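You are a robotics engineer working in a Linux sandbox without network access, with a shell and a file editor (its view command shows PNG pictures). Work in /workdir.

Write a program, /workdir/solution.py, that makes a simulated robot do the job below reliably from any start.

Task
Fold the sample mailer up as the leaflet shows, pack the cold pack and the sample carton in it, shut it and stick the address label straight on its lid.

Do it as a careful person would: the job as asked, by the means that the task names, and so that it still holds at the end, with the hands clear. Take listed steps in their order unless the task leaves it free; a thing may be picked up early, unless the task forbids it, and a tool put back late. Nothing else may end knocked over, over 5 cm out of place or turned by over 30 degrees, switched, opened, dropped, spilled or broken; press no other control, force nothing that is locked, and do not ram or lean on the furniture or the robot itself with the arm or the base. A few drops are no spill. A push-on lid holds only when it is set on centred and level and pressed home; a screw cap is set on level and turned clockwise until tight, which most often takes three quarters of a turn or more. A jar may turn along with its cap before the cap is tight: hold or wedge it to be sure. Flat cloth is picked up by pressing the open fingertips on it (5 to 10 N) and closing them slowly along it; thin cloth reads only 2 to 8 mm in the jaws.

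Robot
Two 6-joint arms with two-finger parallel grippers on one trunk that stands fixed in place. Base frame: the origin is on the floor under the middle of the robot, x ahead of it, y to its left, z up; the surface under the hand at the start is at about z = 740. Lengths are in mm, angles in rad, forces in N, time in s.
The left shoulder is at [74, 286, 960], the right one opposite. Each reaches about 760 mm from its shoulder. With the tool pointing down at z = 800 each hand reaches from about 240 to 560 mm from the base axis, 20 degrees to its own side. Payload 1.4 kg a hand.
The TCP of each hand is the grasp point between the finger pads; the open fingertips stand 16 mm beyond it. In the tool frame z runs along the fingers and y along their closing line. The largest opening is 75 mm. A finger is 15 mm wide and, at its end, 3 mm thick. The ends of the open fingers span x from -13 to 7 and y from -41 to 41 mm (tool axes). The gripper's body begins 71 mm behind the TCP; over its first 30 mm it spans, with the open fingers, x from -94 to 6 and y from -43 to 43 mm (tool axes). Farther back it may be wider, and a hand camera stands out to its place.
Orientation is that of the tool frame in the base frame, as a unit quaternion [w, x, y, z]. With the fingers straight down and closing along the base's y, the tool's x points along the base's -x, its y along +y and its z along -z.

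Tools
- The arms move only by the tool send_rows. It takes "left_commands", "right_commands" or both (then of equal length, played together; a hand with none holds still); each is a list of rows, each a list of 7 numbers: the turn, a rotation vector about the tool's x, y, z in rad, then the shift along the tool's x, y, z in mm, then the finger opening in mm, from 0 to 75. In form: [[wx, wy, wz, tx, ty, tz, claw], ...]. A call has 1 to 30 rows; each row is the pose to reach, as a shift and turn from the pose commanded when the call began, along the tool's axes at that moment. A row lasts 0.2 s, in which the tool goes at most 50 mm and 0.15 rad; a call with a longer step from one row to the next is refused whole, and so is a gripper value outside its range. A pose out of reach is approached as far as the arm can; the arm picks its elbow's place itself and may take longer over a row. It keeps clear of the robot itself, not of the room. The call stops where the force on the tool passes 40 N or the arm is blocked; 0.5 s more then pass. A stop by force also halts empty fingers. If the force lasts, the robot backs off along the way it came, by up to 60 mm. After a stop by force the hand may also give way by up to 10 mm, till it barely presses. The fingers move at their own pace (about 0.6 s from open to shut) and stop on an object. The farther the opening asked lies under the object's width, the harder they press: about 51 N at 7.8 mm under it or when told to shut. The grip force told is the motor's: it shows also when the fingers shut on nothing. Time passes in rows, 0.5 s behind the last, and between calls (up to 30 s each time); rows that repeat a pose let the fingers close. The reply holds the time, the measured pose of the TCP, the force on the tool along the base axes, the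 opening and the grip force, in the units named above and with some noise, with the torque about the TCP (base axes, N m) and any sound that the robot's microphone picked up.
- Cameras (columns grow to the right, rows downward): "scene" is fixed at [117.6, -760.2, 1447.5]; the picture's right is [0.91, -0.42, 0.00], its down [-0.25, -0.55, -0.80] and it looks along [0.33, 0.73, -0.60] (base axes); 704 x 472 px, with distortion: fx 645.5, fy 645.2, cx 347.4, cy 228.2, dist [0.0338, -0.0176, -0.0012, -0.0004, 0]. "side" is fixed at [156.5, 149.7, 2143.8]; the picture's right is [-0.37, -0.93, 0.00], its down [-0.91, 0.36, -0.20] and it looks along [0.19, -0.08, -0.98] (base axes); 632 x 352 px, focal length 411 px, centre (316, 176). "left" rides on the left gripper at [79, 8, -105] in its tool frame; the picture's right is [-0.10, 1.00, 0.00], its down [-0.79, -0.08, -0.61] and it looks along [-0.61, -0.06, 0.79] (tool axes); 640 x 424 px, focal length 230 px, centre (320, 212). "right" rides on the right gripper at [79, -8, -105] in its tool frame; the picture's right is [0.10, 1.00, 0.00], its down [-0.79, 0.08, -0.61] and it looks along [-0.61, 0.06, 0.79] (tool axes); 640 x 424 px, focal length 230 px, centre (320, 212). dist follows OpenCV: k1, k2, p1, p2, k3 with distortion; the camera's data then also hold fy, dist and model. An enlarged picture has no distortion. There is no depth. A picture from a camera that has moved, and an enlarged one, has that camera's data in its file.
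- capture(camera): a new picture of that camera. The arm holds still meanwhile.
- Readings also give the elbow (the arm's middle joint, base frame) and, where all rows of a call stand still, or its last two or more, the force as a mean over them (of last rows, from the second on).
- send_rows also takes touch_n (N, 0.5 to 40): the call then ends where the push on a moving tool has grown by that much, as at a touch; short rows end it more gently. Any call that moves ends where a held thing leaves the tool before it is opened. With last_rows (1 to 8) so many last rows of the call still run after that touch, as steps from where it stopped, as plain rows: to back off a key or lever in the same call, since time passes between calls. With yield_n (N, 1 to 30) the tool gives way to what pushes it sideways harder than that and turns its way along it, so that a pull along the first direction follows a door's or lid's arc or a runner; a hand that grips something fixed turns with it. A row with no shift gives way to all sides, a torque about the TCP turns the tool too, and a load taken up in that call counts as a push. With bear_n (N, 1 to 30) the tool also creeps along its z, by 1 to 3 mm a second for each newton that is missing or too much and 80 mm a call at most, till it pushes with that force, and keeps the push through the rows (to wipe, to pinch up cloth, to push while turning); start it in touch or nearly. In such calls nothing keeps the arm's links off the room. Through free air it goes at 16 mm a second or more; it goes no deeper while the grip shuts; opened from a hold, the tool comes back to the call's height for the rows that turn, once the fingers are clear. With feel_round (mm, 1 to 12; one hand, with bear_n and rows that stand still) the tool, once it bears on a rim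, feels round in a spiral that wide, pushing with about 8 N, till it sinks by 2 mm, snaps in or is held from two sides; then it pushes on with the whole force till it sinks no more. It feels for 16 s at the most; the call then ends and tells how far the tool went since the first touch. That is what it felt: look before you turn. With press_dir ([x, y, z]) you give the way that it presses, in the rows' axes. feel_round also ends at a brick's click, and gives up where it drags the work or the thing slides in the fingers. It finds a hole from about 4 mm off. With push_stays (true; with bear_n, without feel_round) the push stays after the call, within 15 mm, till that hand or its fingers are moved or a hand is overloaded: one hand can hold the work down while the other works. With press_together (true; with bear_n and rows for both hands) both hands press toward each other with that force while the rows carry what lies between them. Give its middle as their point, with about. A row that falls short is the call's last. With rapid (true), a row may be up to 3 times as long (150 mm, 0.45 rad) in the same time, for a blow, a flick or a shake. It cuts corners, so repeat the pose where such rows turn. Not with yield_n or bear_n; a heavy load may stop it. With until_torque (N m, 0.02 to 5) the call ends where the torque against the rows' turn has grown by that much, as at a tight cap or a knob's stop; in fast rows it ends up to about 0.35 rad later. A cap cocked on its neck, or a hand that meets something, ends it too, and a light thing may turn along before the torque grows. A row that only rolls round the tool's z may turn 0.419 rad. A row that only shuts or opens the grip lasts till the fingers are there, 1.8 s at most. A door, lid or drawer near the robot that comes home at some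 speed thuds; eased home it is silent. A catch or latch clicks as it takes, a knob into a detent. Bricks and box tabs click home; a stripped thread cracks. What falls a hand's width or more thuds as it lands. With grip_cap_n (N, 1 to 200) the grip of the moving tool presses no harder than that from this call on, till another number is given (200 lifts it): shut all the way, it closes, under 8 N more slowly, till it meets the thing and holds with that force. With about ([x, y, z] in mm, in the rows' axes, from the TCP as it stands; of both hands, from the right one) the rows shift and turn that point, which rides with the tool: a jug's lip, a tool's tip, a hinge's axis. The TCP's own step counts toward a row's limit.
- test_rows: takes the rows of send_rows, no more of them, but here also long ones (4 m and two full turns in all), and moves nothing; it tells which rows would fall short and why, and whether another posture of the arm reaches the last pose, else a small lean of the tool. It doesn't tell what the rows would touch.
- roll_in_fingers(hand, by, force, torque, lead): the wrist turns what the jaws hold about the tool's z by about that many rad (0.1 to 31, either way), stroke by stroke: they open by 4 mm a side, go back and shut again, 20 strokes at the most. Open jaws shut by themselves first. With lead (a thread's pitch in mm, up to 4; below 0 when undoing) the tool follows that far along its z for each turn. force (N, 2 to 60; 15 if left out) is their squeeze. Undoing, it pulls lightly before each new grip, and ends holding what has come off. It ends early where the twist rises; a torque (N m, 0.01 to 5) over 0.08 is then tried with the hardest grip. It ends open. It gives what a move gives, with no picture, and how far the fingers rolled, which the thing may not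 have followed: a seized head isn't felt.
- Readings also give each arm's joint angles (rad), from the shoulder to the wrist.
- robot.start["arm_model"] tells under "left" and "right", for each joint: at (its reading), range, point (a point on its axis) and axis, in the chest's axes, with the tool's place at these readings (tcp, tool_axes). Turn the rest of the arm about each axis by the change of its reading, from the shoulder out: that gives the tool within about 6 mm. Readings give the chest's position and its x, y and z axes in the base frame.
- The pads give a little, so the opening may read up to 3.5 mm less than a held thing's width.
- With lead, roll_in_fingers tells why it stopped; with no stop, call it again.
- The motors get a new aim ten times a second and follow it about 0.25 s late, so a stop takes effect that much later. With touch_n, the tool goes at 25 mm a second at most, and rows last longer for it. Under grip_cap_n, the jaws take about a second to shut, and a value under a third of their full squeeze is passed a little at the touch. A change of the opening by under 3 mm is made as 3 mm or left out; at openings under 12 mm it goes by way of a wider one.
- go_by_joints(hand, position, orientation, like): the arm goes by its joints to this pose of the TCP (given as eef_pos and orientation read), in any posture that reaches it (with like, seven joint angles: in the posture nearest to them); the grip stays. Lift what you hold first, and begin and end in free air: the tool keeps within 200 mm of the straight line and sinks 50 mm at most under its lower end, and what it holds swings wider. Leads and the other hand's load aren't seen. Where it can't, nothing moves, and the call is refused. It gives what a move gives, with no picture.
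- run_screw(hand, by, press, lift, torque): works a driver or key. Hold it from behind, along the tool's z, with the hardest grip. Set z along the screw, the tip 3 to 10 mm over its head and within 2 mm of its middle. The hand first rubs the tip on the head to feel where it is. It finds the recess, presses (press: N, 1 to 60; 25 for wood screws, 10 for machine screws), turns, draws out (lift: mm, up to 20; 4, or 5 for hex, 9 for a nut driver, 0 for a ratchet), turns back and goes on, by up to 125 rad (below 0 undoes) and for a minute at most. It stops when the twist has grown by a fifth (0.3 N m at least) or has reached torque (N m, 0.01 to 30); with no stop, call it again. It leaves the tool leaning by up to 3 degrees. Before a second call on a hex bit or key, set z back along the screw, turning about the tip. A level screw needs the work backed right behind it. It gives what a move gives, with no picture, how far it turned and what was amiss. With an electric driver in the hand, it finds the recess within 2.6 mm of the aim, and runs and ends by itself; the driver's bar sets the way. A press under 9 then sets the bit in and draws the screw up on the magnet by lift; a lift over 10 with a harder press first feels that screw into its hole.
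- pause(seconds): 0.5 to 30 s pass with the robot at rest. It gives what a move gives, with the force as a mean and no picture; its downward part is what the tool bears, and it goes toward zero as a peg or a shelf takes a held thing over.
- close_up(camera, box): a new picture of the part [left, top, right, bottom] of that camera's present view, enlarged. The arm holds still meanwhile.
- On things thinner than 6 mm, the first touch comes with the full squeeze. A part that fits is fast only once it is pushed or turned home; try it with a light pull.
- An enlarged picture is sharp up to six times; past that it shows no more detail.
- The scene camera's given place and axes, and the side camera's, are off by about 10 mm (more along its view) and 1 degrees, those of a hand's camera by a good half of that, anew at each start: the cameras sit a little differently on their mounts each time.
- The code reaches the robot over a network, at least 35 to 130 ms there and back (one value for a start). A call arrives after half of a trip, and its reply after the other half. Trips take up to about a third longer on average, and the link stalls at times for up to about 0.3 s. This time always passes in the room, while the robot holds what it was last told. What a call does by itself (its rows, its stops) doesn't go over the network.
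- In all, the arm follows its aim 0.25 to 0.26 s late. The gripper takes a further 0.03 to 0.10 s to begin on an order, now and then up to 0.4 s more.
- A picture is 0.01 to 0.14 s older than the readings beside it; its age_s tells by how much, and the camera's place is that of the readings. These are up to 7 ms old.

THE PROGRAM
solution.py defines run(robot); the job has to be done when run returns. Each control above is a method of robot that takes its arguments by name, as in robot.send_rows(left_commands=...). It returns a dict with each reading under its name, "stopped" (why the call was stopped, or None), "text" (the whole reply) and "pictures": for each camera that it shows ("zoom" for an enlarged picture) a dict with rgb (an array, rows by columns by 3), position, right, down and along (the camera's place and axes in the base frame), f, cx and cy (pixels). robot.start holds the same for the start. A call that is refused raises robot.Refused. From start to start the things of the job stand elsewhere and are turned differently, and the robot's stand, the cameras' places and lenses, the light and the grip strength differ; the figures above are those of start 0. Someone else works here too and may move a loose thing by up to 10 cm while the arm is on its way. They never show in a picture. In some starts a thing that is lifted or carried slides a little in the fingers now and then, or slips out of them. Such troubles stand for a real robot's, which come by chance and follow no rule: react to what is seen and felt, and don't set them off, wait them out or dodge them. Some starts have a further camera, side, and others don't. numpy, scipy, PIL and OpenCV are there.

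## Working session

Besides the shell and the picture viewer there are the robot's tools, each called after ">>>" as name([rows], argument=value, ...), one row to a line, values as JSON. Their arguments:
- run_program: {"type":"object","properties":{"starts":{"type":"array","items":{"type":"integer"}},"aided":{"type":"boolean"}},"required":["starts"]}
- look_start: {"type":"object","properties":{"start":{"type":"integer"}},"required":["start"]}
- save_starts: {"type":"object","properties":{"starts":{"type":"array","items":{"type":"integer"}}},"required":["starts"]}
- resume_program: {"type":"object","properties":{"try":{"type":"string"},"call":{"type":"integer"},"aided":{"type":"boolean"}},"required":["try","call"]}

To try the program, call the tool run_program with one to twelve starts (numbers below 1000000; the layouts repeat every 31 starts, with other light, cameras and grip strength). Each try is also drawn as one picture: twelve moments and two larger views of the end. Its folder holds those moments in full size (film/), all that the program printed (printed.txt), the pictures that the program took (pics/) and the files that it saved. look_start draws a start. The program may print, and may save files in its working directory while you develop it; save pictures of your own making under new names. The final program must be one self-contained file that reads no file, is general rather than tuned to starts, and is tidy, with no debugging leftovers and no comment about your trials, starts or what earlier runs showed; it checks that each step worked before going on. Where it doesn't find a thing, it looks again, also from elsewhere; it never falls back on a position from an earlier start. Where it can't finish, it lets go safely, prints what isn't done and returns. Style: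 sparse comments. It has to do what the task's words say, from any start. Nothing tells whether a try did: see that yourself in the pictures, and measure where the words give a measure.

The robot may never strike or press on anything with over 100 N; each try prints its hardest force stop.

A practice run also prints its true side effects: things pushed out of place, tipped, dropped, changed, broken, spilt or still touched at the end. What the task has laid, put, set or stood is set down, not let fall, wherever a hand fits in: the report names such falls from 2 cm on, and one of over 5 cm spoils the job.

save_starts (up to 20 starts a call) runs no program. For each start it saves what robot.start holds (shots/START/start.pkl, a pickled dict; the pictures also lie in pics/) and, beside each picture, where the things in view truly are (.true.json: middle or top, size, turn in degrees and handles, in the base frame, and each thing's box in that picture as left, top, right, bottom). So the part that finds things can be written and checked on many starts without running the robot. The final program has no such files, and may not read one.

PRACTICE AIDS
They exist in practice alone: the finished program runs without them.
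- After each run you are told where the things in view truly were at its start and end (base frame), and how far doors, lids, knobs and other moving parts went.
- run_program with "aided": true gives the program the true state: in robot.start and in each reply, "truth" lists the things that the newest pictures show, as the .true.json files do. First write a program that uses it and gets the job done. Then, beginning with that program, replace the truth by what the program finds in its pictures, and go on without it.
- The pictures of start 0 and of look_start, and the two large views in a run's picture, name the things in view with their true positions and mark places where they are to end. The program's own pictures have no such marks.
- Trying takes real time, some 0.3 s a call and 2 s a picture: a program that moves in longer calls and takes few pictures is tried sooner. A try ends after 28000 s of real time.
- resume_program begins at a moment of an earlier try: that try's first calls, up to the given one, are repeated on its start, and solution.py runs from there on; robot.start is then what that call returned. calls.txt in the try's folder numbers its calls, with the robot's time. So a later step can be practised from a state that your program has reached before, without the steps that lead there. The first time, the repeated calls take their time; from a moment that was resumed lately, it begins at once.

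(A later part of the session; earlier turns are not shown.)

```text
truly, parts that move: sample mailer left front ear turns from 90 (shut) to 0 (open) degrees: -0 at the start, -0 to 172 on the way, 89.5 at the end; sample mailer right front ear turns from 90 (shut) to 0 (open) degrees: -0 at the start, -0 to 172 on the way, 89.5 at the end; sample mailer front wall turns from 90 (shut) to 0 (open) degrees: 0 at the start, 0 to 91.6 on the way, 89.2 at the end; sample mailer left outer wall turns from 90 (shut) to 0 (open) degrees: -0 at the start, -8.1 to 90.7 on the way, 89.6 at the end; sample mailer left wall top turns from 90 (shut) to 0 (open) degrees: 0 at the start, 0 to 94.5 on the way, 88.7 at the end; sample mailer left inner wall turns from 90 (shut) to 0 (open) degrees: 0 at the start, 0 to 111.3 on the way, 90.6 at the end; sample mailer right wall top turns from 90 (shut) to 0 (open) degrees: 0 at the start, -0.3 to 99.4 on the way, 89.1 at the end; sample mailer right inner wall turns from 90 (shut) to 0 (open) degrees: 0 at the start, 0 to 108.7 on the way, 90.2 at the end
[144] miss take_ear something is in the left hand's way
[494] stop in bring_over<pack stopped in row 9 (left hand): the held thing left the tool; the commanded pose is now the measured one
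[569] failed fold_tuck gaps 60.0 2.3 FW90 BW90 TK33 LFE90 LBE90 LO90 LT90 LI90 RFE90 RBE90 RO90 RT90 RI90
[584] failed fold_tuck gaps 60.0 2.3 FW90 BW90 TK34 LFE90 LBE90 LO90 LT90 LI90 RFE90 RBE90 RO90 RT90 RI90
done calls 770 pics 271 2399s

start 158: the program ran to its end; ended at 1426 s after 801 calls; force stops 0; side effects: none; picture: runs/120_start158/film.png
truly, at the start (base frame, mm): sample mailer middle [540.0, -55.0, 741.0], turned 63.0 degrees; cold pack middle [505.0, 376.0, 749.0], turned 177.0 degrees; sample mailer inside top [537.0, -53.0, 743.0], turned 63.0 degrees; sample carton middle [487.0, 210.0, 749.0], turned 154.0 degrees; address label middle [432.0, -361.0, 816.0], turned -118.0 degrees; sample mailer left lid wing middle [334.0, -64.0, 741.0], turned to 0.0 degrees (shut 90.0, open 0.0); sample mailer left back ear middle [411.0, -115.0, 741.0], turned to 0.0 degrees (shut 90.0, open 0.0); sample mailer lid middle [380.0, 25.0, 741.0], turned to -0.0 degrees (shut 90.0, open 0.0); sample mailer tuck flap middle [304.0, 63.0, 741.0], turned to -0.0 degrees (shut 90.0, open 0.0); sample mailer back wall middle [459.0, -15.0, 741.0], turned to -0.0 degrees (shut 90.0, open 0.0); sample mailer left wall top middle [471.0, -194.0, 741.0], turned to 0.0 degrees (shut 90.0, open 0.0); sample mailer left outer wall middle [487.0, -162.0, 741.0], turned to -0.0 degrees (shut 90.0, open 0.0); sample mailer right lid wing middle [424.0, 115.0, 741.0], turned to 0.0 degrees (shut 90.0, open 0.0); sample mailer left inner wall middle [456.0, -224.0, 741.0], turned to 0.0 degrees (shut 90.0, open 0.0); sample mailer right back ear middle [510.0, 84.0, 741.0], turned to 0.0 degrees (shut 90.0, open 0.0); sample mailer left front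 ear middle [570.0, -194.0, 741.0], turned to -0.0 degrees (shut 90.0, open 0.0)
truly, at the end (base frame, mm): sample mailer middle [364.0, 104.0, 741.0], turned -82.0 degrees; cold pack middle [376.0, 67.0, 752.0], turned -172.0 degrees; sample mailer inside top [368.0, 105.0, 743.0], turned -82.0 degrees; sample carton middle [368.0, 132.0, 752.0], turned -168.0 degrees; address label middle [432.0, -361.0, 816.0], turned -118.0 degrees; label feeder middle [485.0, -390.0, 777.0], turned -118.0 degrees; sample mailer left wall top middle [352.0, 189.0, 805.0], turned to 89.1 degrees (shut 90.0, open 0.0); sample mailer left lid wing middle [385.0, 180.0, 861.0], turned to 102.9 degrees (shut 90.0, open 0.0); sample mailer left front ear middle [319.0, 184.0, 772.0], turned to 89.5 degrees (shut 90.0, open 0.0); sample mailer left outer wall middle [351.0, 192.0, 773.0], turned to 89.6 degrees (shut 90.0, open 0.0); sample mailer left inner wall middle [352.0, 185.0, 774.0], turned to 90.3 degrees (shut 90.0, open 0.0); sample mailer left back ear middle [383.0, 193.0, 771.0], turned to 89.5 degrees (shut 90.0, open 0.0); sample mailer tuck flap middle [389.0, 108.0, 927.0], turned to 70.7 degrees (shut 90.0, open 0.0); sample mailer lid middle [418.0, 112.0, 862.0], turned to 1.5 degrees (shut 90.0, open 0.0); sample mailer front wall middle [306.0, 96.0, 773.0], turned to 89.9 degrees (shut 90.0, open 0.0); sample mailer back wall middle [422.0, 113.0, 773.0], turned to 91.2 degrees (shut 90.0, open 0.0)
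truly, parts that move: sample mailer left lid wing turns from 90 (shut) to 0 (open) degrees: 0 at the start, -0.2 to 172 on the way, 102.9 at the end; sample mailer left back ear turns from 90 (shut) to 0 (open) degrees: 0 at the start, -37.7 to 172 on the way, 89.5 at the end; sample mailer lid turns from 90 (shut) to 0 (open) degrees: -0 at the start, -0.1 to 4.2 on the way, 1.5 at the end; sample mailer tuck flap turns from 90 (shut) to 0 (open) degrees: -0 at the start, -0 to 138.2 on the way, 70.7 at the end; sample mailer back wall turns from 90 (shut) to 0 (open) degrees: -0 at the start, -1.6 to 150.9 on the way, 91.2 at the end; sample mailer left wall top turns from 90 (shut) to 0 (open) degrees: 0 at the start, 0 to 94.7 on the way, 89.1 at the end; sample mailer left outer wall turns from 90 (shut) to 0 (open) degrees: -0 at the start, -7.4 to 90.6 on the way, 89.6 at the end; sample mailer right lid wing turns from 90 (shut) to 0 (open) degrees: 0 at the start, -2.2 to 66 on the way, 41.2 at the end
[490] stop in roll_side<roll_sides stopped in row 6 (left hand): the held thing left the tool; the commanded pose is now the measured one
[679] failed fold_tuck gaps 59.9 2.2 FW90 BW90 LID2 TK34 LFE90 LBE90 LO90 LT90 LI90 RFE90 RBE90 RO90 RT90 RI90
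[729] failed fold_flaps gaps 59.7 59.7 FW90 BW90 LID2 TK71 LFE90 LBE90 LO90 LT90 LI90 LW102 RFE90 RBE90 RO90 RT90 RI90 RW30
[743] failed hold_lid gaps 59.7 40.0 FW90 BW90 LID2 TK71 LFE90 LBE90 LO90 LT90 LI90 LW102 RFE90 RBE90 RO90 RT90 RI90 RW30
[757] failed hold_lid gaps 59.7 40.0 FW90 BW90 LID2 TK71 LFE90 LBE90 LO90 LT90 LI90 LW102 RFE90 RBE90 RO90 RT90 RI90 RW30
[797] failed hold_lid gaps 60.2 40.0 FW90 BW90 LID4 TK71 LFE90 LBE90 LO90 LT90 LI90 LW102 RFE90 RBE90 RO90 RT90 RI90 RW30
ENDED in 7 folding the lid's flaps: Trouble('the lid could not be gripped') calls 801 pics 255 2521s
```

```bash
cd /workdir && ls src runs | tail -40 && cat src/k_shut.py
```

```text
116_start123
116_start128
116_start132
116_start144
116_start149
116_start180
116_start40
116_start48
117_start149
118_start118
119_start118
120_start145
120_start146
120_start147
120_start148
120_start149
120_start150
120_start151
120_start152
120_start155
120_start156
120_start157
120_start158

src:
a_geom.py
b_arm.py
c_vis.py
d_cal.py
e_box.py
e_fit.py
f_room.py
f_way.py
g_bench.py
h_setup.py
i_fold.py
j_pack.py
k_shut.py
l_label.py
m_run.py


# ---------------------------------------------------------------- shutting the lid

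@insisting("the lid could not be gripped")
def hold_lid(b):
    grip = frame("lid", b.angles) @ inv(frame("lid", {"back": 90})) @ tool((-62, 59, 122), 0, 70)
    b.approach("right", 40, backed(grip, 95), to(grip, 12, hold=1))
    b.do("right", [to(claw=0, hold=4)])
    held = b.pinches("right")
    if not held:
        b.let_go("right", 40, 95)
    b.look(["left"], "lid")
    return held


def flap_gap(angle):
    return np.interp(angle, (80, 115, 140, 172), (75, 52, 38, 8))


def flap_push(b, crease, angle):
    """The stage of a sweep that has a flap of the lid at this angle under one finger, the other one behind the lid."""
    model = crease.replace("right", "left")
    angles = {**b.angles, model: angle}
    x, y, tilt, lever = (-48, 278.8, 64, 42) if crease == "tuck" else (-114.7, 174, 70, 38)
    T = tool(spot(model, angles, x, y, 0), np.interp(angle, (40, 140), (20, 0)), tilt)
    T = T @ shift(0, flap_gap(angle) / 2 + np.interp(angle, (0, 60, 120), (7, 3, 0)), 0)
    return T, frame(model, angles)[:3, :3], b.moment(crease, angle) / lever * np.interp(angle, (115, 140), (1, 0)) * UP


FLAP_STAGES = (40, 60, 70, 80, 90, 102, 115, 128, 140, 156)


def fold_flap(b, hand, crease):
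    """Bends a flap toward the lid and keeps both between the fingers. The left wing is pinched flat, for a firm hold."""
    end = {"tuck": 122, "left wing": 172, "right wing": 155}[crease]
    start = flap_push(b, crease, min(-28, b.angles[crease] - 20))[0]
    b.approach(hand, 75, backed(start, 50), to(start, 15))
    b.sweep(hand, [[flap_push(b, crease, k) for k in ks] for ks in ((0, 15), (28,), (40,), (55,), (70, 80))], 7)
    stages = [(*flap_push(b, crease, k), flap_gap(k)) for k in FLAP_STAGES if 80 < k < end - 5]
    b.do(hand, [to(T, 9, R @ push, gap) for T, R, push, gap in stages], braced=True)
    T, R, push = flap_push(b, crease, end)
    b.do(hand, [to(T, 5, R @ push - UP, flap_gap(end) if end < 170 else 0, hold=4)])
    b.angles[crease] = end


def release_flap(b, hand, crease):
    """Lets the flap spring back slowly, so that it keeps its set."""
    end, rest = b.angles[crease], 0.557 * b.angles[crease]
    legs = [to(flap_push(b, crease, k)[0], 6, claw=flap_gap(k), hold=1) for k in FLAP_STAGES[::-1] if rest - 30 < k < end - 5]
    b.do(hand, legs + [to(backed(legs[-1][0], 55), 20)])
    b.angles[crease] = rest


@insisting("the tuck flap does not stay in", 4)
def fold_tuck(b):
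    """The tuck flap is left wider than square, for its spring is what keeps the lid shut."""
    fold_flap(b, "left", "tuck")
    release_flap(b, "left", "tuck")
    b.look(["left"], "tuck", "lid")
    return b.angles["tuck"] > 56


@insisting("the lid's flaps do not stay in")
def fold_flaps(b):
    fresh = b.angles["right wing"] < 35
    if fresh:
        hold_lid(b)
    else:
        fold_flap(b, "right", "right wing")
    if b.angles["tuck"] < 52:
        fold_tuck(b)
    fold_flap(b, "left", "left wing")
    if fresh:
        b.let_go("right", 40, 95)
        b.look([])
        fold_flap(b, "right", "right wing")
    b.look([])
    for hand in HANDS:
        release_flap(b, hand, hand + " wing")
    b.look(HANDS, "lid", "tuck", "left wing", "right wing")
    return min(b.angles["left wing"], b.angles["right wing"]) > 76 and b.angles["tuck"] > 50


def lower_lid(b):
    """Lowers the lid with its tuck flap pinched inward, so that this passes behind the front wall."""
    hinge = vec(0, 59, 64.5)

    def normal(angle):
        return frame("lid", {"back": 90, "lid": angle})[:3, 2]

    def on_lid(angle, radius, gap, force, lean=0, more=0, hold=0):
        T = tool(spot("lid", {"back": 90, "lid": angle}, -22, 122.2 + radius, 0), 0, 14, 0, lean)
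        return to(T @ shift(0, -gap / 2, 0), 7, force * normal(angle) + more, gap, hold)

    def astride(angle, tuck, wider=0, hold=0):
        """One finger on the lid and one on the flap, with the push that the two creases take."""
        angles = {"back": 90, "lid": angle, "tuck": tuck}
        contact = spot("tuck", angles, -22, 271, 0)
        span = spot("lid", angles, -22, 200, 0) - contact
        push = frame("tuck", angles)[:3, 2] * b.moment("tuck", tuck) / 34
        force = (b.moment("lid", angle) - np.cross(contact - hinge, push)[0]) / 77.8
        lean = np.degrees(np.arctan2(span[2], span[1]))
        return on_lid(angle, 77.8, min(75, np.linalg.norm(span) + wider), force, lean, push, hold)

    def touch():
        _, y, z = tf(b.tip("left"), (0, b.gap("left") / 2, 0)) - hinge
        return np.degrees(np.arctan2(-y, z)), np.hypot(y, z)

    b.hold("right", tool((-84, -25, 66), 0, 62, 90), 12)
    start = on_lid(min(0, b.angles["lid"]) - 8, 100, 75, 0)[0]
    b.approach("left", 75, backed(start, 50), to(start, 12))
    creasing = (0, 1), *((k, 2.5) for k in range(10, 71, 10)), (55, 1), (35, 0)
    b.do("left", [on_lid(k, 100, 75, force) for k, force in creasing], braced=True)
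    b.bent("lid", 70)
    rest, first = min(80, b.angles["tuck"]), np.clip(b.angles["lid"], 48, 53)
    over, *_, gap, _ = astride(first - 6, rest, 16)
    b.do("left", [to(backed(over, 25), 12, claw=gap), to(over, 7)], free=True)
    b.rig.settle("left")
    b.do("left", [astride(first, rest, 8)], braced=True)
    pinching = [astride(first, k) for k in (80, 95, 110, 122)] + [astride(first, 122, -4, hold=3)]
    b.do("left", pinching, braced=True, grip_cap_n=14)
    if b.gap("left") > 44:
        b.do("left", [to(over, 6, claw=75), to(backed(over, 70), 12)], grip_cap_n=200)
        b.lift_off("right")
        return
    b.do("left", [astride(k, 122, -4) for k in np.linspace(first, 70, 5)[1:]], braced=True)
    (angle, radius), lean = touch(), np.degrees(np.arcsin(b.tip("left")[2, 1]))
    b.do("left", [on_lid(angle, radius, b.gap("left") + 8, 2.2, lean - 8), on_lid(angle + 1, radius, 52, 2.6, 12),
                  on_lid(angle + 3, radius, 70, 3, 4), on_lid(80, radius, 75, 4, 2)], braced=True, grip_cap_n=200)
    b.lift_off("right")
    b.do("left", [on_lid(90, radius, 75, 6), to(force=-10 * UP, hold=2)])
    b.lift_off("left", 80)
    b.angles.update({"lid": 88, "tuck": 90})


@insisting("the lid does not shut", 5)
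def shut_lid(b):
    if b.angles["lid"] < 68:
        lower_lid(b)
        b.look(HANDS, "lid", "tuck")
    if b.angles["lid"] < 68:
        return False
    home = b.hold("left", tool((-10, -42, 66), 0, 14), 16) > -1.5
    b.lift_off("left")
    b.angles.update({"lid": 91 if home else 82, "tuck": 89})
    b.look(HANDS)
    return home
```

```bash
cd /workdir && diff tmp/src_116/k_shut.py src/k_shut.py; cat dev/lg.sh
```

```text
17,18c17,22
< def flap_leg(b, crease, angle):
<     """The leg that brings a flap of the lid to this angle with one finger, the other one behind the lid."""
---
> def flap_gap(angle):
>     return np.interp(angle, (80, 115, 140, 172), (75, 52, 38, 8))
> 
> 
> def flap_push(b, crease, angle):
>     """The stage of a sweep that has a flap of the lid at this angle under one finger, the other one behind the lid."""
20c24
<     angles, gap = {**b.angles, model: angle}, np.interp(angle, (80, 115, 140, 172), (75, 52, 38, 8))
---
>     angles = {**b.angles, model: angle}
23,25c27,28
<     T = T @ shift(0, gap / 2 + np.interp(angle, (0, 60, 120), (7, 3, 0)), 0)
<     force = b.moment(crease, angle) / lever * np.interp(angle, (115, 140), (1, 0))
<     return to(T, 9, frame(model, angles)[:3, 2] * force, claw=gap)
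---
>     T = T @ shift(0, flap_gap(angle) / 2 + np.interp(angle, (0, 60, 120), (7, 3, 0)), 0)
>     return T, frame(model, angles)[:3, :3], b.moment(crease, angle) / lever * np.interp(angle, (115, 140), (1, 0)) * UP
28c31
< FLAP_STAGES = (0, 20, 40, 60, 70, 80, 90, 102, 115, 128, 140, 156)
---
> FLAP_STAGES = (40, 60, 70, 80, 90, 102, 115, 128, 140, 156)
34c37
<     start = flap_leg(b, crease, min(-28, b.angles[crease] - 20))[0]
---
>     start = flap_push(b, crease, min(-28, b.angles[crease] - 20))[0]
36,38c39,43
<     b.do(hand, [flap_leg(b, crease, k) for k in FLAP_STAGES if k < end - 5], braced=True)
<     T, _, push, claw, _ = flap_leg(b, crease, end)
<     b.do(hand, [to(T, 5, push - UP, claw if end < 170 else 0, hold=4)])
---
>     b.sweep(hand, [[flap_push(b, crease, k) for k in ks] for ks in ((0, 15), (28,), (40,), (55,), (70, 80))], 7)
>     stages = [(*flap_push(b, crease, k), flap_gap(k)) for k in FLAP_STAGES if 80 < k < end - 5]
>     b.do(hand, [to(T, 9, R @ push, gap) for T, R, push, gap in stages], braced=True)
>     T, R, push = flap_push(b, crease, end)
>     b.do(hand, [to(T, 5, R @ push - UP, flap_gap(end) if end < 170 else 0, hold=4)])
45,46c50,51
<     legs = [flap_leg(b, crease, k) for k in FLAP_STAGES[::-1] if rest - 30 < k < end - 5]
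<     b.do(hand, [to(T, 6, claw=claw, hold=1) for T, _, _, claw, _ in legs] + [to(backed(legs[-1][0], 55), 20)])
---
>     legs = [to(flap_push(b, crease, k)[0], 6, claw=flap_gap(k), hold=1) for k in FLAP_STAGES[::-1] if rest - 30 < k < end - 5]
>     b.do(hand, legs + [to(backed(legs[-1][0], 55), 20)])
49a55,63
> @insisting("the tuck flap does not stay in", 4)
> def fold_tuck(b):
>     """The tuck flap is left wider than square, for its spring is what keeps the lid shut."""
>     fold_flap(b, "left", "tuck")
>     release_flap(b, "left", "tuck")
>     b.look(["left"], "tuck", "lid")
>     return b.angles["tuck"] > 56
> 
> 
52d65
<     """Folds the wings square. The tuck flap is left wider, for its spring is what keeps the lid shut."""
59,61c72
<         fold_flap(b, "left", "tuck")
<         release_flap(b, "left", "tuck")
<         b.look(["left"], "tuck", "lid")
---
>         fold_tuck(b)
#!/bin/bash
# lg.sh RUN [from-pattern] [m]   (m: with moves)
f=/workdir/runs/$1/log.txt
sed -n "/${2:-=====}/,\$p" $f | grep -v -E '^\s+(File|~|\^)|^    [a-zA-Z~^]|^!! look|^Traceback' | { [ -z "$3" ] && grep -v -E '^   m[0-9]' || cat; } | sed -E 's/ (LFE|LBE|RFE|RBE|LO|RO|LT|LI|RT|RI|FW|BW)(8[7-9]|9[0-3])\b//g; s/  +/ /g; s/\[ /[/g; s/ le ri sc si//; s/ [0-9.]+s$//; s/ \| off$//' | cut -c1-170
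```

```bash
cd /workdir && cat src/g_bench.py
```

```text
# ---------------------------------------------------------------- working on the mailer

# N mm a degree that the creases take while they spring.
STIFF = {"front": 5.5, "back": 5.5, "lid": 4.7, "tuck": 4.4, "ear": 1.7, "outer": 3.5, "top": 3.5, "inner": 3.5, "wing": 3.2}
FINGER = np.array([(x, s * (3 + 0.2 * d), -d) for d in range(0, 50, 2) for s in (-1, 1) for x in (7, 0, -8 - 0.2 * d)], float)


def insisting(failure, tries=3):
    """Makes a step that tells whether it has worked be repeated until it has."""
    def wrap_step(step):
        @functools.wraps(step)
        def repeated(*args):
            for _ in range(tries):
                with contextlib.suppress(Miss):
                    if step(*args):
                        return
            raise Trouble(failure)
        return repeated
    return wrap_step


def other(hand):
    return HANDS[hand == "left"]


def hinged(y, angle):
    return about((0, y, 0), rx(angle))


def against(panel, angles, x, y, *attitude):
    """The pose in which the shut fingers touch the panel's outer face at this place."""
    T = tool(spot(panel, angles, x, y, 0), *attitude)
    F = frame(panel, angles)
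    points, outline = tf(inv(F) @ T, FINGER), PANELS[panel][3].astype(np.float32)
    depth = max([z for x, y, z in points if cv2.pointPolygonTest(outline, (x, y), False) >= 0], default=0)
    return shift(*(-depth * F[:3, 2])) @ T


class Bench:
    """Moves given in the mailer's frame for the left hand; the right hand makes their mirror image."""

    def __init__(self, robot):
        self.rig, self.room = Rig(robot), Room()
        self.M, self.angles = None, dict.fromkeys(CREASES, 0.0)
        self.survey, self.things = Survey(self.rig), {}
        self.stages, self.sites, self.swept, self.stage = None, None, None, 0
        self.watching, self.pull, self.fetching = set(), 2.0, False

    def moment(self, crease, angle):
        """What it takes to bend a crease this far from where it rests."""
        return STIFF[crease.split()[-1]] * max(0, min(angle - self.angles[crease], 0.443 * angle + 5))

    def bent(self, crease, angle):
        """Notes the set that a crease keeps after being bent this far."""
        self.angles[crease] = max(self.angles[crease], 0.557 * (angle - 9))

    def axes(self, hand):
        return self.M[:3, :3] * (SIDE[hand], 1, 1)

    def place(self, hand, T):
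        return self.M @ for_hand(hand, T)

    def tip(self, hand):
        return for_hand(hand, inv(self.M) @ self.rig.tip(hand))

    def goal(self, hand):
        return for_hand(hand, inv(self.M) @ self.rig.arms[hand].goal)

    def gap(self, hand):
        return self.rig.arms[hand].gap

    def pinches(self, hand):
        """Whether the shut fingers have card between them."""
        return self.rig.arms[hand].claw == 0 and 1 < self.gap(hand) < 12

    def do(self, hand, legs, free=False, braced=False, **options):
        """Follows legs; when braced, the other hand pushes back as it holds the mailer."""
        legs = [(None if T is None else self.place(hand, T), step, self.axes(hand) @ force, claw, hold)
                for T, step, force, claw, hold in legs]
        return self.rig.follow(hand, legs, free, other(hand) if braced else None, **options)

    def solids(self, hand, but=None):
        """All that this hand has to keep clear of."""
        return [TABLETOP] + self.room.solids(but) + mailer_solids(self.M, self.angles) + self.rig.arms[other(hand)].solids()

    def carry(self, hand, T, load=None, claw=None):
        """Takes the hand through free air to a pose given in the base frame; tells whether it has got there."""
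        arm, idle, self.watching = self.rig.arms[hand], self.watching - {hand}, set()
        for watcher in idle:
            self.travel(watcher, park(watcher))
        if arm.astray:
            with contextlib.suppress(self.rig.robot.Refused):
                self.rig.jump(hand, arm.goal)
        arm.trim, gap = np.zeros(6), round(max(arm.gap, claw or 0))
        way = plan_way(hand, arm.goal, T, self.solids(hand), gap, load)
        done = self.rig.follow(hand, [to(P, 0, claw=claw) for P in way] + [to()], free=True)
        if abs(arm.command - arm.q).max() > 0.07:
            arm.goal, arm.astray, done = arm.true(), True, False
        return done

    def travel(self, hand, T, claw=None):
        there = max(apart(T, self.rig.arms[hand].goal)) < 0.01 and claw in (None, self.rig.arms[hand].claw)
        if not (there or self.carry(hand, T, claw=claw) or self.carry(hand, T, claw=claw)):
            raise Trouble(f"the {hand} hand was stopped on its way")

    def held(self):
        return any(arm.force.any() or self.pinches(hand) for hand, arm in self.rig.arms.items())

    def lies_still(self):
        """Whether the cameras, as they now stand, show the mailer where it was."""
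        M, _, share = fit_mailer(self.pictures(35), self.M, self.angles, ())
        distance, turn = apart(M, self.M)
        return share > 0.52 and distance < 5 and turn < 0.045

    def approach(self, hand, claw, start, *legs):
        """Travels to a pose in the mailer's frame, makes sure that the mailer is still there, and goes on in free air."""
        for last in (False, True):
            if not self.held():
                fetch(self, 35)
            self.travel(hand, self.place(hand, start), claw)
            if last or self.held() or self.lies_still():
                break
            self.look([hand])
        if not self.do(hand, legs, free=True) or apart(self.tip(hand), self.goal(hand))[0] > 12:
            self.do(hand, [to(leg[0], 12) for leg in legs[-2::-1] if leg[0] is not None] + [to(start, 15)])
            self.look([hand])
            raise Miss(f"something is in the {hand} hand's way")

    def eased(self, hand):
        """Legs that take the push off."""
        return [to(force=self.axes(hand).T @ self.rig.arms[hand].force * 0.4), to()]

    def hold(self, hand, T, force):
        """Sets the shut fingers down at T and bears on it; where they slip off, they come down farther in."""
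        self.lift_off(hand)
        for _ in range(3):
            with contextlib.suppress(Miss):
                self.approach(hand, 0, raised(T, 45), to(raised(T, 12), 20, hold=1))
                self.rig.settle(hand, 2)
                borne = self.do(hand, [to(T, 4), to(force=-force / 2 * UP), to(force=-force * UP, hold=1)])
                sunk = T[2, 3] - self.tip(hand)[2, 3]
                if borne and sunk < 18:
                    return sunk
                self.do(hand, [to(self.tip(hand)), to(raised(self.tip(hand), sunk + 30), 12)])
                T = shift(2.5, 0, 0) @ T
        raise Trouble("the mailer could not be held down")

    def lift_off(self, hand, height=30):
        if self.rig.arms[hand].force.any():
            self.do(hand, self.eased(hand) + [to(raised(self.goal(hand), height), 12)])

    def let_go(self, hand, claw=30, distance=75):
        self.do(hand, self.eased(hand) + [to(claw=claw, hold=3), to(backed(self.goal(hand), distance), 12)], grip_cap_n=200)

    def sweep(self, hand, stages, step=5):
        """Follows stages of (pose, panel axes, push in those axes), adding what the push falls short."""
        extra = np.zeros(3)
        for stage in stages:
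            self.do(hand, [to(T, step, R @ (push + extra)) for T, R, push in stage], braced=True)
            _, R, push = stage[-1]
            short = R.T @ self.axes(hand).T @ self.rig.shortfall(hand)
            extra = np.clip(extra + 0.8 * short, (-2, -2, -0.6 * push[2]), (2, 2, 2 + 0.6 * push[2]))

    def next_stage(self):
        self.stage += 1

    def off_site(self, within):
        distance, turn = apart(self.M, self.sites[self.stage])
        return max(distance, 180 * turn) > within

    def shove(self, hand, press=12):
        """Takes the mailer to its site with the hand that grips it; tells whether the hand still has it."""
        site = self.sites[self.stage]
        for _ in range(2):
            if self.off_site(9) and self.pinches(hand):
                self.travel(other(hand), park(other(hand)))
                grip = pose(self.goal(hand)[:3, :3], self.tip(hand)[:3, 3])
                there = for_hand(hand, inv(self.M) @ site @ for_hand(hand, grip))
                self.do(hand, self.eased(hand) + [to(raised(grip, 5), 3), to(raised(there, 5), 7, hold=1)])
                self.M = site if self.pinches(hand) else between(self.M, site, 0.5)
                if self.pinches(hand):
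                    self.rig.settle(hand, 2)
                    self.do(hand, [to(grip, 3, hold=1), to(force=-press * UP, hold=1)])
                    self.look([other(hand)])
        return self.pinches(hand)

    def move_on(self, hand, take, press=12):
        """Brings the mailer to the site of the next stage. Where it slips from the hand, it is taken anew."""
        self.next_stage()
        for _ in range(3):
            if self.shove(hand, press):
                return self.do(hand, [to(force=-press * UP, hold=1)])
            self.let_go(hand, 38)
            self.look(HANDS, "front")
            take(self, hand)
        raise Trouble("the mailer slips from the fingers")

    def lookout(self, hand, headings=(15, 30, 0, 45)):
        """Takes the hand to where its camera sees the mailer from the side and above."""
        options = [(0.1, park(hand))]
        for k, heading in enumerate(headings):
            for back, height in ((105, 215), (140, 200), (70, 250), (200, 190)):
                T = self.place(hand, shift(0, 20, 0) @ pose(rz(heading)) @ tool((-back, 0, height), 0, 22))
                options.append((ease(hand, [T], self.solids(hand), hull(60)) - k / 30 - abs(back - 105) / 700, T))
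        T, watching, self.watching = best(options)[1], self.watching, set()
        if apart(T, self.rig.arms[hand].goal)[0] > 30:
            self.carry(hand, T, claw=60)
        self.watching = watching | {hand}

    def pictures(self, room, loose=()):
        sprung = {**self.angles, "lid": 0} if "lid" in loose else self.angles
        shapes = [mailer_points(self.M, angles) for angles in (self.angles, sprung)]
        points = np.vstack([np.vstack(shapes) + d for d in room * np.vstack([np.eye(3), -np.eye(3)[:2]])])
        return [view for view in (self.rig.zoom(name, points) for name in (*HANDS, *self.rig.mounts)) if view]

    def look(self, hands, *loose):
        """Finds the mailer's place and angles anew; the hands named are free to go and look.

        With no hand free, unclear pictures leave all as it was expected.
        """
        for far, headings in ((False, (15, 30, 0, 45)), (True, (15, 30, 0, 45)), (True, (60, 75, 45))):
            for hand in hands:
                self.lookout(hand, headings)
            M, angles, share = fit_mailer(self.pictures(130 if far else 35, loose), self.M, self.angles, loose, far)
            if share > 0.52:
                self.M, self.angles = M, angles
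            if share > 0.52 or not hands:
                return
        raise Trouble("the mailer does not lie as expected")


class StandIn:
    """A rig that moves nothing, on which all goes well, and which notes the poses asked of it."""

    def __init__(self):
        self.arms, self.poses, self.heard = {hand: Arm(hand) for hand in HANDS}, [], ""
        for hand, arm in self.arms.items():
            arm.goal = park(hand)

    def follow(self, hand, legs, *_, **__):
        arm = self.arms[hand]
        for T, _, force, claw, _ in legs:
            arm.goal, arm.claw = arm.goal if T is None else T, arm.claw if claw is None else claw
            arm.force, arm.gap, self.heard = force, max(arm.claw, CARD), "click"
            if not any(h == hand and max(apart(P, arm.goal) * vec(1, 100)) < 14 for h, P, _ in self.poses):
                self.poses.append((hand, arm.goal, round(arm.claw)))
        return True

    def tip(self, hand):
        return self.arms[hand].goal

    def shortfall(self, _):
        return np.zeros(3)

    def settle(self, *_):
        pass

    def wait(self, _):
        pass


class Rehearsal(Bench):
    """Goes through the folding without the robot, to learn the poses of each stage and the room that it takes."""

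    def __init__(self, steps):
        self.rig, self.M, self.angles, self.stage = StandIn(), np.eye(4), dict.fromkeys(CREASES, 0.0), 0
        self.stages, self.fetching = [(self.rig.poses, mailer_points(self.M, self.angles))], False
        for step in steps:
            step(self)

    def next_stage(self):
        self.rig.poses = [(hand, arm.goal, round(arm.claw)) for hand, arm in self.rig.arms.items() if arm.force.any()]
        self.stages.append((self.rig.poses, mailer_points(self.M, self.angles)))

    def off_site(self, _):
        return False

    def shove(self, *_):
        return True

    def lies_still(self):
        return True

    def travel(self, hand, T, claw=None):
        self.rig.follow(hand, [to(T, claw=claw)])

    def lookout(self, *_):
        pass

    def look(self, *_):
        pass
```

```bash
cd /workdir && dev/lg.sh 120_start158 '===== 7' m | head -150
```

```text
===== 7 folding the lid's flaps
> fold_flaps 652
 m653 hold_lid r [-151 57 154] lag [1 -1 9] F [0 0 0] g40 dq [14 15 -18 -19 -10 -8] 
 look 657 lies_still share 0.87 moved (0.3 0.0 -0.1) err (0.2 0.1 -0.3) | RI86
 m658 hold_lid r [-62 57 122] lag [1 -1 -4] F [0 0 0] g40 dq [20 35 -5 3 37 5] 
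 m659 hold_lid r [-62 57 122] lag [0 -1 -3] F [0 0 0] g2 dq [20 34 -6 14 40 -5] 
 m660 lookout l [-101 -7 215] lag [-1 -4 -6] F [0 0 0] g60 dq [-9 21 -13 -20 -24 -13] 
 look 664 hold_lid share 0.84 moved (-2.0 1.6 -0.8) err (0.1 -0.2 -0.2) | RI86
> fold_tuck 664
> fold_flap 664 left tuck
 m665 fold_flap l [-105 101 238] lag [-1 0 3] F [0 0 0] g75 dq [-9 20 -6 -1 -28 -5] 
 m666 fold_flap l [-63 116 216] lag [-4 0 -3] F [0 0 0] g75 dq [3 21 11 -22 20 16] 
 m667 fold_flap l [-63 85 220] lag [2 -10 -5] F [0 -1 0] g75 dq [12 -26 28 24 -9 18] 
 m668 fold_flap l [-63 75 216] lag [3 -10 -6] F [0 -3 -1] g75 dq [18 -16 38 55 -15 27] 
 m669 fold_flap l [-62 67 211] lag [3 -1 -1] F [0 -4 -3] g75 dq [22 0 29 71 -12 9] 
 m670 fold_flap l [-60 59 203] lag [3 2 7] F [1 -3 -4] g75 dq [20 29 35 99 -31 -17] 
 m671 fold_flap l [-56 52 186] lag [-2 20 16] F [1 -1 -6] g75 dq [3 25 -8 18 17 -34] 
 m672 fold_flap l [-50 43 161] lag [6 -4 16] F [0 3 -5] g52 dq [-3 17 -19 19 6 -25] 
 m673 fold_flap l [-50 43 157] lag [8 -7 16] F [0 2 -5] g48 dq [-1 14 -14 16 -12 -14] 
 gaps 48.1 2.2
> release_flap 673 left tuck
 m674 release_flap l [-109 50 235] lag [0 -4 -3] F [0 0 0] g75 dq [-10 -13 -26 49 -33 -31] 
 gaps 75.1 2.2
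 m675 lookout l [-101 -7 215] lag [0 0 -3] F [0 0 0] g60 dq [7 22 -19 15 18 18] 
 look 679 fold_tuck share 0.82 moved (-3.8 1.8 0.7) err (-0.4 -0.5 0.2) | LID2 TK34 RI86
!! failed fold_tuck gaps 59.9 2.2 LID2 TK34
> fold_tuck 679
> fold_flap 679 left tuck
 m680 fold_flap l [-105 102 238] lag [2 -3 -1] F [0 0 0] g75 dq [-3 19 13 -21 -25 13] 
 m681 fold_flap l [-63 117 216] lag [-2 1 0] F [0 0 0] g75 dq [2 19 13 -31 18 16] 
 m682 fold_flap l [-63 85 220] lag [1 -4 -3] F [0 0 0] g75 dq [8 -24 19 -23 14 11] 
 m683 fold_flap l [-63 76 216] lag [2 -1 0] F [0 0 0] g75 dq [10 -19 9 -15 14 8] 
 m684 fold_flap l [-62 68 211] lag [0 -1 1] F [0 -1 -1] g75 dq [8 -24 23 -15 8 10] 
 m685 fold_flap l [-60 60 203] lag [1 0 4] F [0 -1 -2] g75 dq [7 24 19 68 -34 -26] 
 m686 fold_flap l [-56 53 186] lag [0 14 13] F [0 -1 -4] g75 dq [5 25 -18 40 18 -35] 
 m687 fold_flap l [-50 43 161] lag [4 -4 8] F [0 3 -5] g52 dq [2 27 -13 16 39 -32] 
 m688 fold_flap l [-50 44 157] lag [4 -6 8] F [0 2 -5] g48 dq [2 18 -2 0 28 -16] 
 gaps 48.3 2.2
> release_flap 688 left tuck
 m689 release_flap l [-109 51 235] lag [1 -5 -2] F [0 0 0] g75 dq [-3 -21 -22 49 -24 -29] 
 gaps 75.1 2.2
 m690 lookout l [-101 -7 215] lag [0 0 0] F [0 0 0] g60 dq [6 17 -21 17 19 13] 
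 look 694 fold_tuck share 0.81 moved (-0.4 0.1 -0.1) err (-0.5 -0.3 0.2) | LID2 TK74 RI86
> fold_flap 694 left left wing
 m695 fold_flap l [-169 102 134] lag [1 -3 -1] F [0 0 0] g75 dq [6 15 -3 -38 -28 16] 
 m696 fold_flap l [-125 118 117] lag [0 -1 -1] F [0 0 0] g75 dq [6 20 14 -39 21 24] 
 m697 fold_flap l [-129 90 116] lag [1 -4 -2] F [0 -1 0] g75 dq [-3 -22 13 8 -35 -8] 
 m698 fold_flap l [-125 81 116] lag [0 -1 -1] F [1 -2 0] g75 dq [15 -23 12 23 2 4] 
 m699 fold_flap l [-121 73 116] lag [0 1 0] F [1 -2 0] g75 dq [19 -20 14 15 -8 12] 
 m700 fold_flap l [-112 66 115] lag [-1 2 0] F [2 -2 0] g75 dq [18 28 -19 65 -63 -21] 
 m701 fold_flap l [-93 59 115] lag [-5 5 -1] F [4 0 0] g75 dq [15 21 -19 25 -46 -11] 
 m702 fold_flap l [-43 52 116] lag [1 3 2] F [0 0 0] g23 dq [7 21 0 -30 18 11] 
 m703 fold_flap l [-39 55 116] lag [4 1 3] F [0 0 -1] g7 dq [14 30 -31 -18 29 32] 
 gaps 6.8 2.2
 m704 fold_flaps r [-157 54 154] lag [-1 3 5] F [0 0 0] g40 dq [1 34 -48 56 -8 -31] 
 look 708 fold_flaps share 0.83 moved (3.2 -0.6 2.1) err (-1.4 -0.0 0.2) | TK74 LW172
> fold_flap 708 right right wing
 m709 fold_flap r [-169 102 134] lag [-6 0 -8] F [0 0 0] g75 dq [6 -26 -5 9 31 3] 
 m710 fold_flap r [-125 118 117] lag [2 2 6] F [0 0 0] g75 dq [17 26 -40 10 26 7] 
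 m711 fold_flap r [-129 90 116] lag [2 -6 -7] F [0 -1 0] g75 dq [22 -26 -2 42 5 -1] 
 m712 fold_flap r [-125 81 116] lag [0 -3 -6] F [1 -2 -1] g75 dq [26 -22 3 48 4 -4] 
 m713 fold_flap r [-121 73 116] lag [1 -5 -6] F [2 -2 -1] g75 dq [32 -16 7 51 -8 9] 
 m714 fold_flap r [-112 66 115] lag [0 -1 4] F [3 -2 -2] g75 dq [35 30 -15 97 -46 -29] 
 m715 fold_flap r [-93 59 115] lag [-13 19 7] F [4 -1 -1] g75 dq [16 27 -39 47 -7 -29] 
 m716 fold_flap r [-48 51 116] lag [0 -2 -1] F [0 0 0] g38 dq [16 37 -41 75 -7 -45] 
 m717 fold_flap r [-43 52 116] lag [12 -3 3] F [0 0 -1] g34 dq [35 41 -36 7 26 -41] 
 gaps 6.5 34.0
 look 721 fold_flaps share 0.79 moved (2.4 4.0 -1.4) err (-0.7 0.2 -0.3) | LID3 TK74 LW172 RI86 RW28 | off RW+127
> release_flap 721 left left wing
 m722 release_flap l [-151 48 134] lag [2 -4 1] F [0 0 0] g75 dq [-3 -28 -14 41 -27 -27] 
 gaps 74.8 33.8
> release_flap 722 right right wing
 m723 release_flap r [-158 50 134] lag [-1 -6 -3] F [0 0 0] g75 dq [3 -39 9 63 -10 -37] 
 gaps 74.8 74.8
 m724 lookout l [-101 -7 215] lag [-1 0 0] F [0 0 0] g60 dq [3 9 -8 13 15 15] 
 m725 lookout r [-91 -32 215] lag [2 4 3] F [0 0 0] g60 dq [14 45 -62 45 28 21] 
 look 729 fold_flaps share 0.87 moved (-6.7 0.1 1.6) err (0.4 0.0 -0.3) | TK71 LW103 RI86 RW31
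!! failed fold_flaps gaps 59.7 59.7 LID2 TK71 LW102 RW30
> fold_flaps 729
 m730 hold_lid l [-387 -109 200] lag [1 -1 -3] F [0 0 0] g60 dq [-7 -20 21 9 15 11] 
 m731 hold_lid r [-151 55 154] lag [-2 1 9] F [0 0 0] g40 dq [-1 18 -8 -7 -14 -14] 
 look 735 lies_still share 0.87 moved (-1.0 -0.6 0.2) err (-0.7 -0.6 -0.0) | TK71 LW103 RI86 RW31
 m736 hold_lid r [-62 57 122] lag [1 -5 -5] F [0 0 0] g40 dq [18 35 -5 19 25 8] 
 m737 hold_lid r [-62 57 122] lag [-4 -1 -3] F [0 0 0] g0 dq [9 37 -12 24 25 -6] 
 m738 hold_lid r [-151 55 154] lag [-1 4 7] F [0 0 0] g40 dq [2 33 -58 59 -7 -28] 
 m739 lookout l [-101 -7 215] lag [-2 -1 1] F [0 0 0] g60 dq [4 14 -18 -20 -20 -16] 
 look 743 hold_lid share 0.84 moved (-19.6 -15.7 -3.0) err (-0.2 0.2 0.1) | TK71 LW103 RI86 RW41
!! failed hold_lid gaps 59.7 40.0 LID2 TK71 LW102 RW30
 m744 hold_lid l [-362 -112 200] lag [-1 -1 -1] F [0 0 0] g60 dq [-13 -20 18 12 11 6] 
 m745 hold_lid r [-151 56 154] lag [-2 0 -2] F [0 0 0] g40 dq [14 -28 -6 0 36 16] 
 look 749 lies_still share 0.86 moved (-0.3 -1.1 -0.1) err (-0.6 -1.1 -0.0) | TK71 LW103 RI86 RW41
 m750 hold_lid r [-62 57 122] lag [1 -4 -2] F [0 0 0] g40 dq [18 30 -30 20 23 1] 
 m751 hold_lid r [-62 57 122] lag [-2 -2 -2] F [0 0 0] g0 dq [12 31 -28 20 20 -7] 
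 m752 hold_lid r [-151 56 154] lag [0 5 4] F [0 0 0] g40 dq [0 -17 -65 70 -14 -37] 
 m753 lookout l [-101 -7 215] lag [-4 -4 -1] F [0 0 0] g60 dq [-1 6 -5 -18 -21 -22] 
 look 757 hold_lid share 0.86 moved (-19.1 -14.4 -2.2) err (-0.2 -0.3 0.2) | TK71 LW103 RI86 RW41
!! failed hold_lid gaps 59.7 40.0 LID2 TK71 LW102 RW30
> take_front_left 757
 m758 take_front l [-83 -59 90] lag [1 0 -1] F [0 0 0] g38 dq [10 13 13 -27 -19 18] 
 look 762 lies_still share 0.81 moved (0.2 0.1 0.1) err (-0.1 -0.1 -0.3) | TK71 LW103 RW41
 m763 take_front l [-42 -59 33] lag [-1 1 0] F [0 0 0] g38 dq [4 13 12 -22 18 11] 
 m764 take_front l [-42 -59 33] lag [0 -1 1] F [0 0 -4] g2 dq [3 24 21 2 40 3] 
 m765 take_front l [-42 -59 33] lag [0 -1 1] F [0 0 -6] g2 dq [-7 27 0 40 19 -17] 
 m766 shove r [-597 -201 200] lag [2 0 3] F [0 0 0] g40 dq [2 -30 -3 34 23 30] 
 m767 shove l [10 -53 37] lag [2 3 2] F [0 0 0] g2 dq [8 9 -22 -23 22 14] 
 m770 settle 3 [3.2 -1.4 2.3] [2.1 -1.9 1.2]
 m771 shove l [-42 -58 32] lag [0 3 1] F [0 0 -6] g2 dq [4 36 27 16 8 -13] 
 m772 lookout r [-91 -32 215] lag [-6 3 2] F [0 0 0] g60 dq [5 34 -41 2 0 -17] 
 look 776 shove share 0.83 moved (1.5 -1.7 -0.8) err (0.4 -0.5 -0.1) | TK71 LW103 RW41
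 m777 pull_to_site l [-42 -59 33] lag [1 0 1] F [0 0 -3] g2 dq [9 -15 20 2 41 -17] 
 m778 pull_to_site l [-86 -59 94] lag [-3 0 0] F [0 0 0] g38 dq [-15 -17 -20 31 -24 -23] 
 m779 lookout l [-101 -7 215] lag [-3 1 -1] F [0 0 0] g60 dq [-4 11 -12 16 14 3] 
 look 783 pull_to_site share 0.85 moved (-0.0 0.6 -0.1) err (0.3 0.1 -0.3) | TK71 LW103 RI86 RW41
 m784 hold_lid l [-396 -75 200] lag [-1 0 0] F [0 0 0] g60 dq [-11 15 10 16 12 6] 
 m785 hold_lid r [-151 57 154] lag [-2 -3 4] F [0 0 0] g40 dq [-2 25 -19 6 -13 -16] 
 look 789 lies_still share 0.82 moved (-1.1 -0.6 0.0) err (-0.8 -0.6 -0.2) | TK71 LW103 RI86 RW41
 m790 hold_lid r [-62 57 122] lag [3 -5 -4] F [0 0 0] g40 dq [20 40 -9 11 23 13] 
 m791 hold_lid r [-62 57 122] lag [1 -3 -2] F [0 0 0] g0 dq [17 40 -22 24 21 -3] 
 m792 hold_lid r [-151 57 154] lag [0 3 6] F [0 0 0] g40 dq [1 30 -42 49 -8 -26] 
 m793 lookout l [-101 -7 215] lag [0 -3 1] F [0 0 0] g60 dq [10 -25 -16 -13 -15 -13] 
 look 797 hold_lid share 0.85 moved (-16.1 -14.7 -3.4) err (-0.4 0.4 -0.1) | TK71 LW103 RI86 RW41
!! failed hold_lid gaps 60.2 40.0 LID4 TK71 LW102 RW30
<run_path>.Trouble: the lid could not be gripped

 snap end 798 (0.4 -0.4 0.1) TK71 LW103 RI86 RW41
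 m799 withdraw l [-376 -83 200] lag [-2 -1 1] F [0 0 0] g60 dq [-16 15 8 19 15 3] 
 m800 withdraw r [-553 -226 200] lag [4 1 1] F [0 0 0] g75 dq [13 -39 8 24 24 36] 
 m801 withdraw l [-376 -83 200] lag [1 1 2] F [0 0 0] g75 dq [-8 12 -21 -13 13 -15] 
ENDED in 7 folding the lid's flaps: Trouble('the lid could not be gripped')
```

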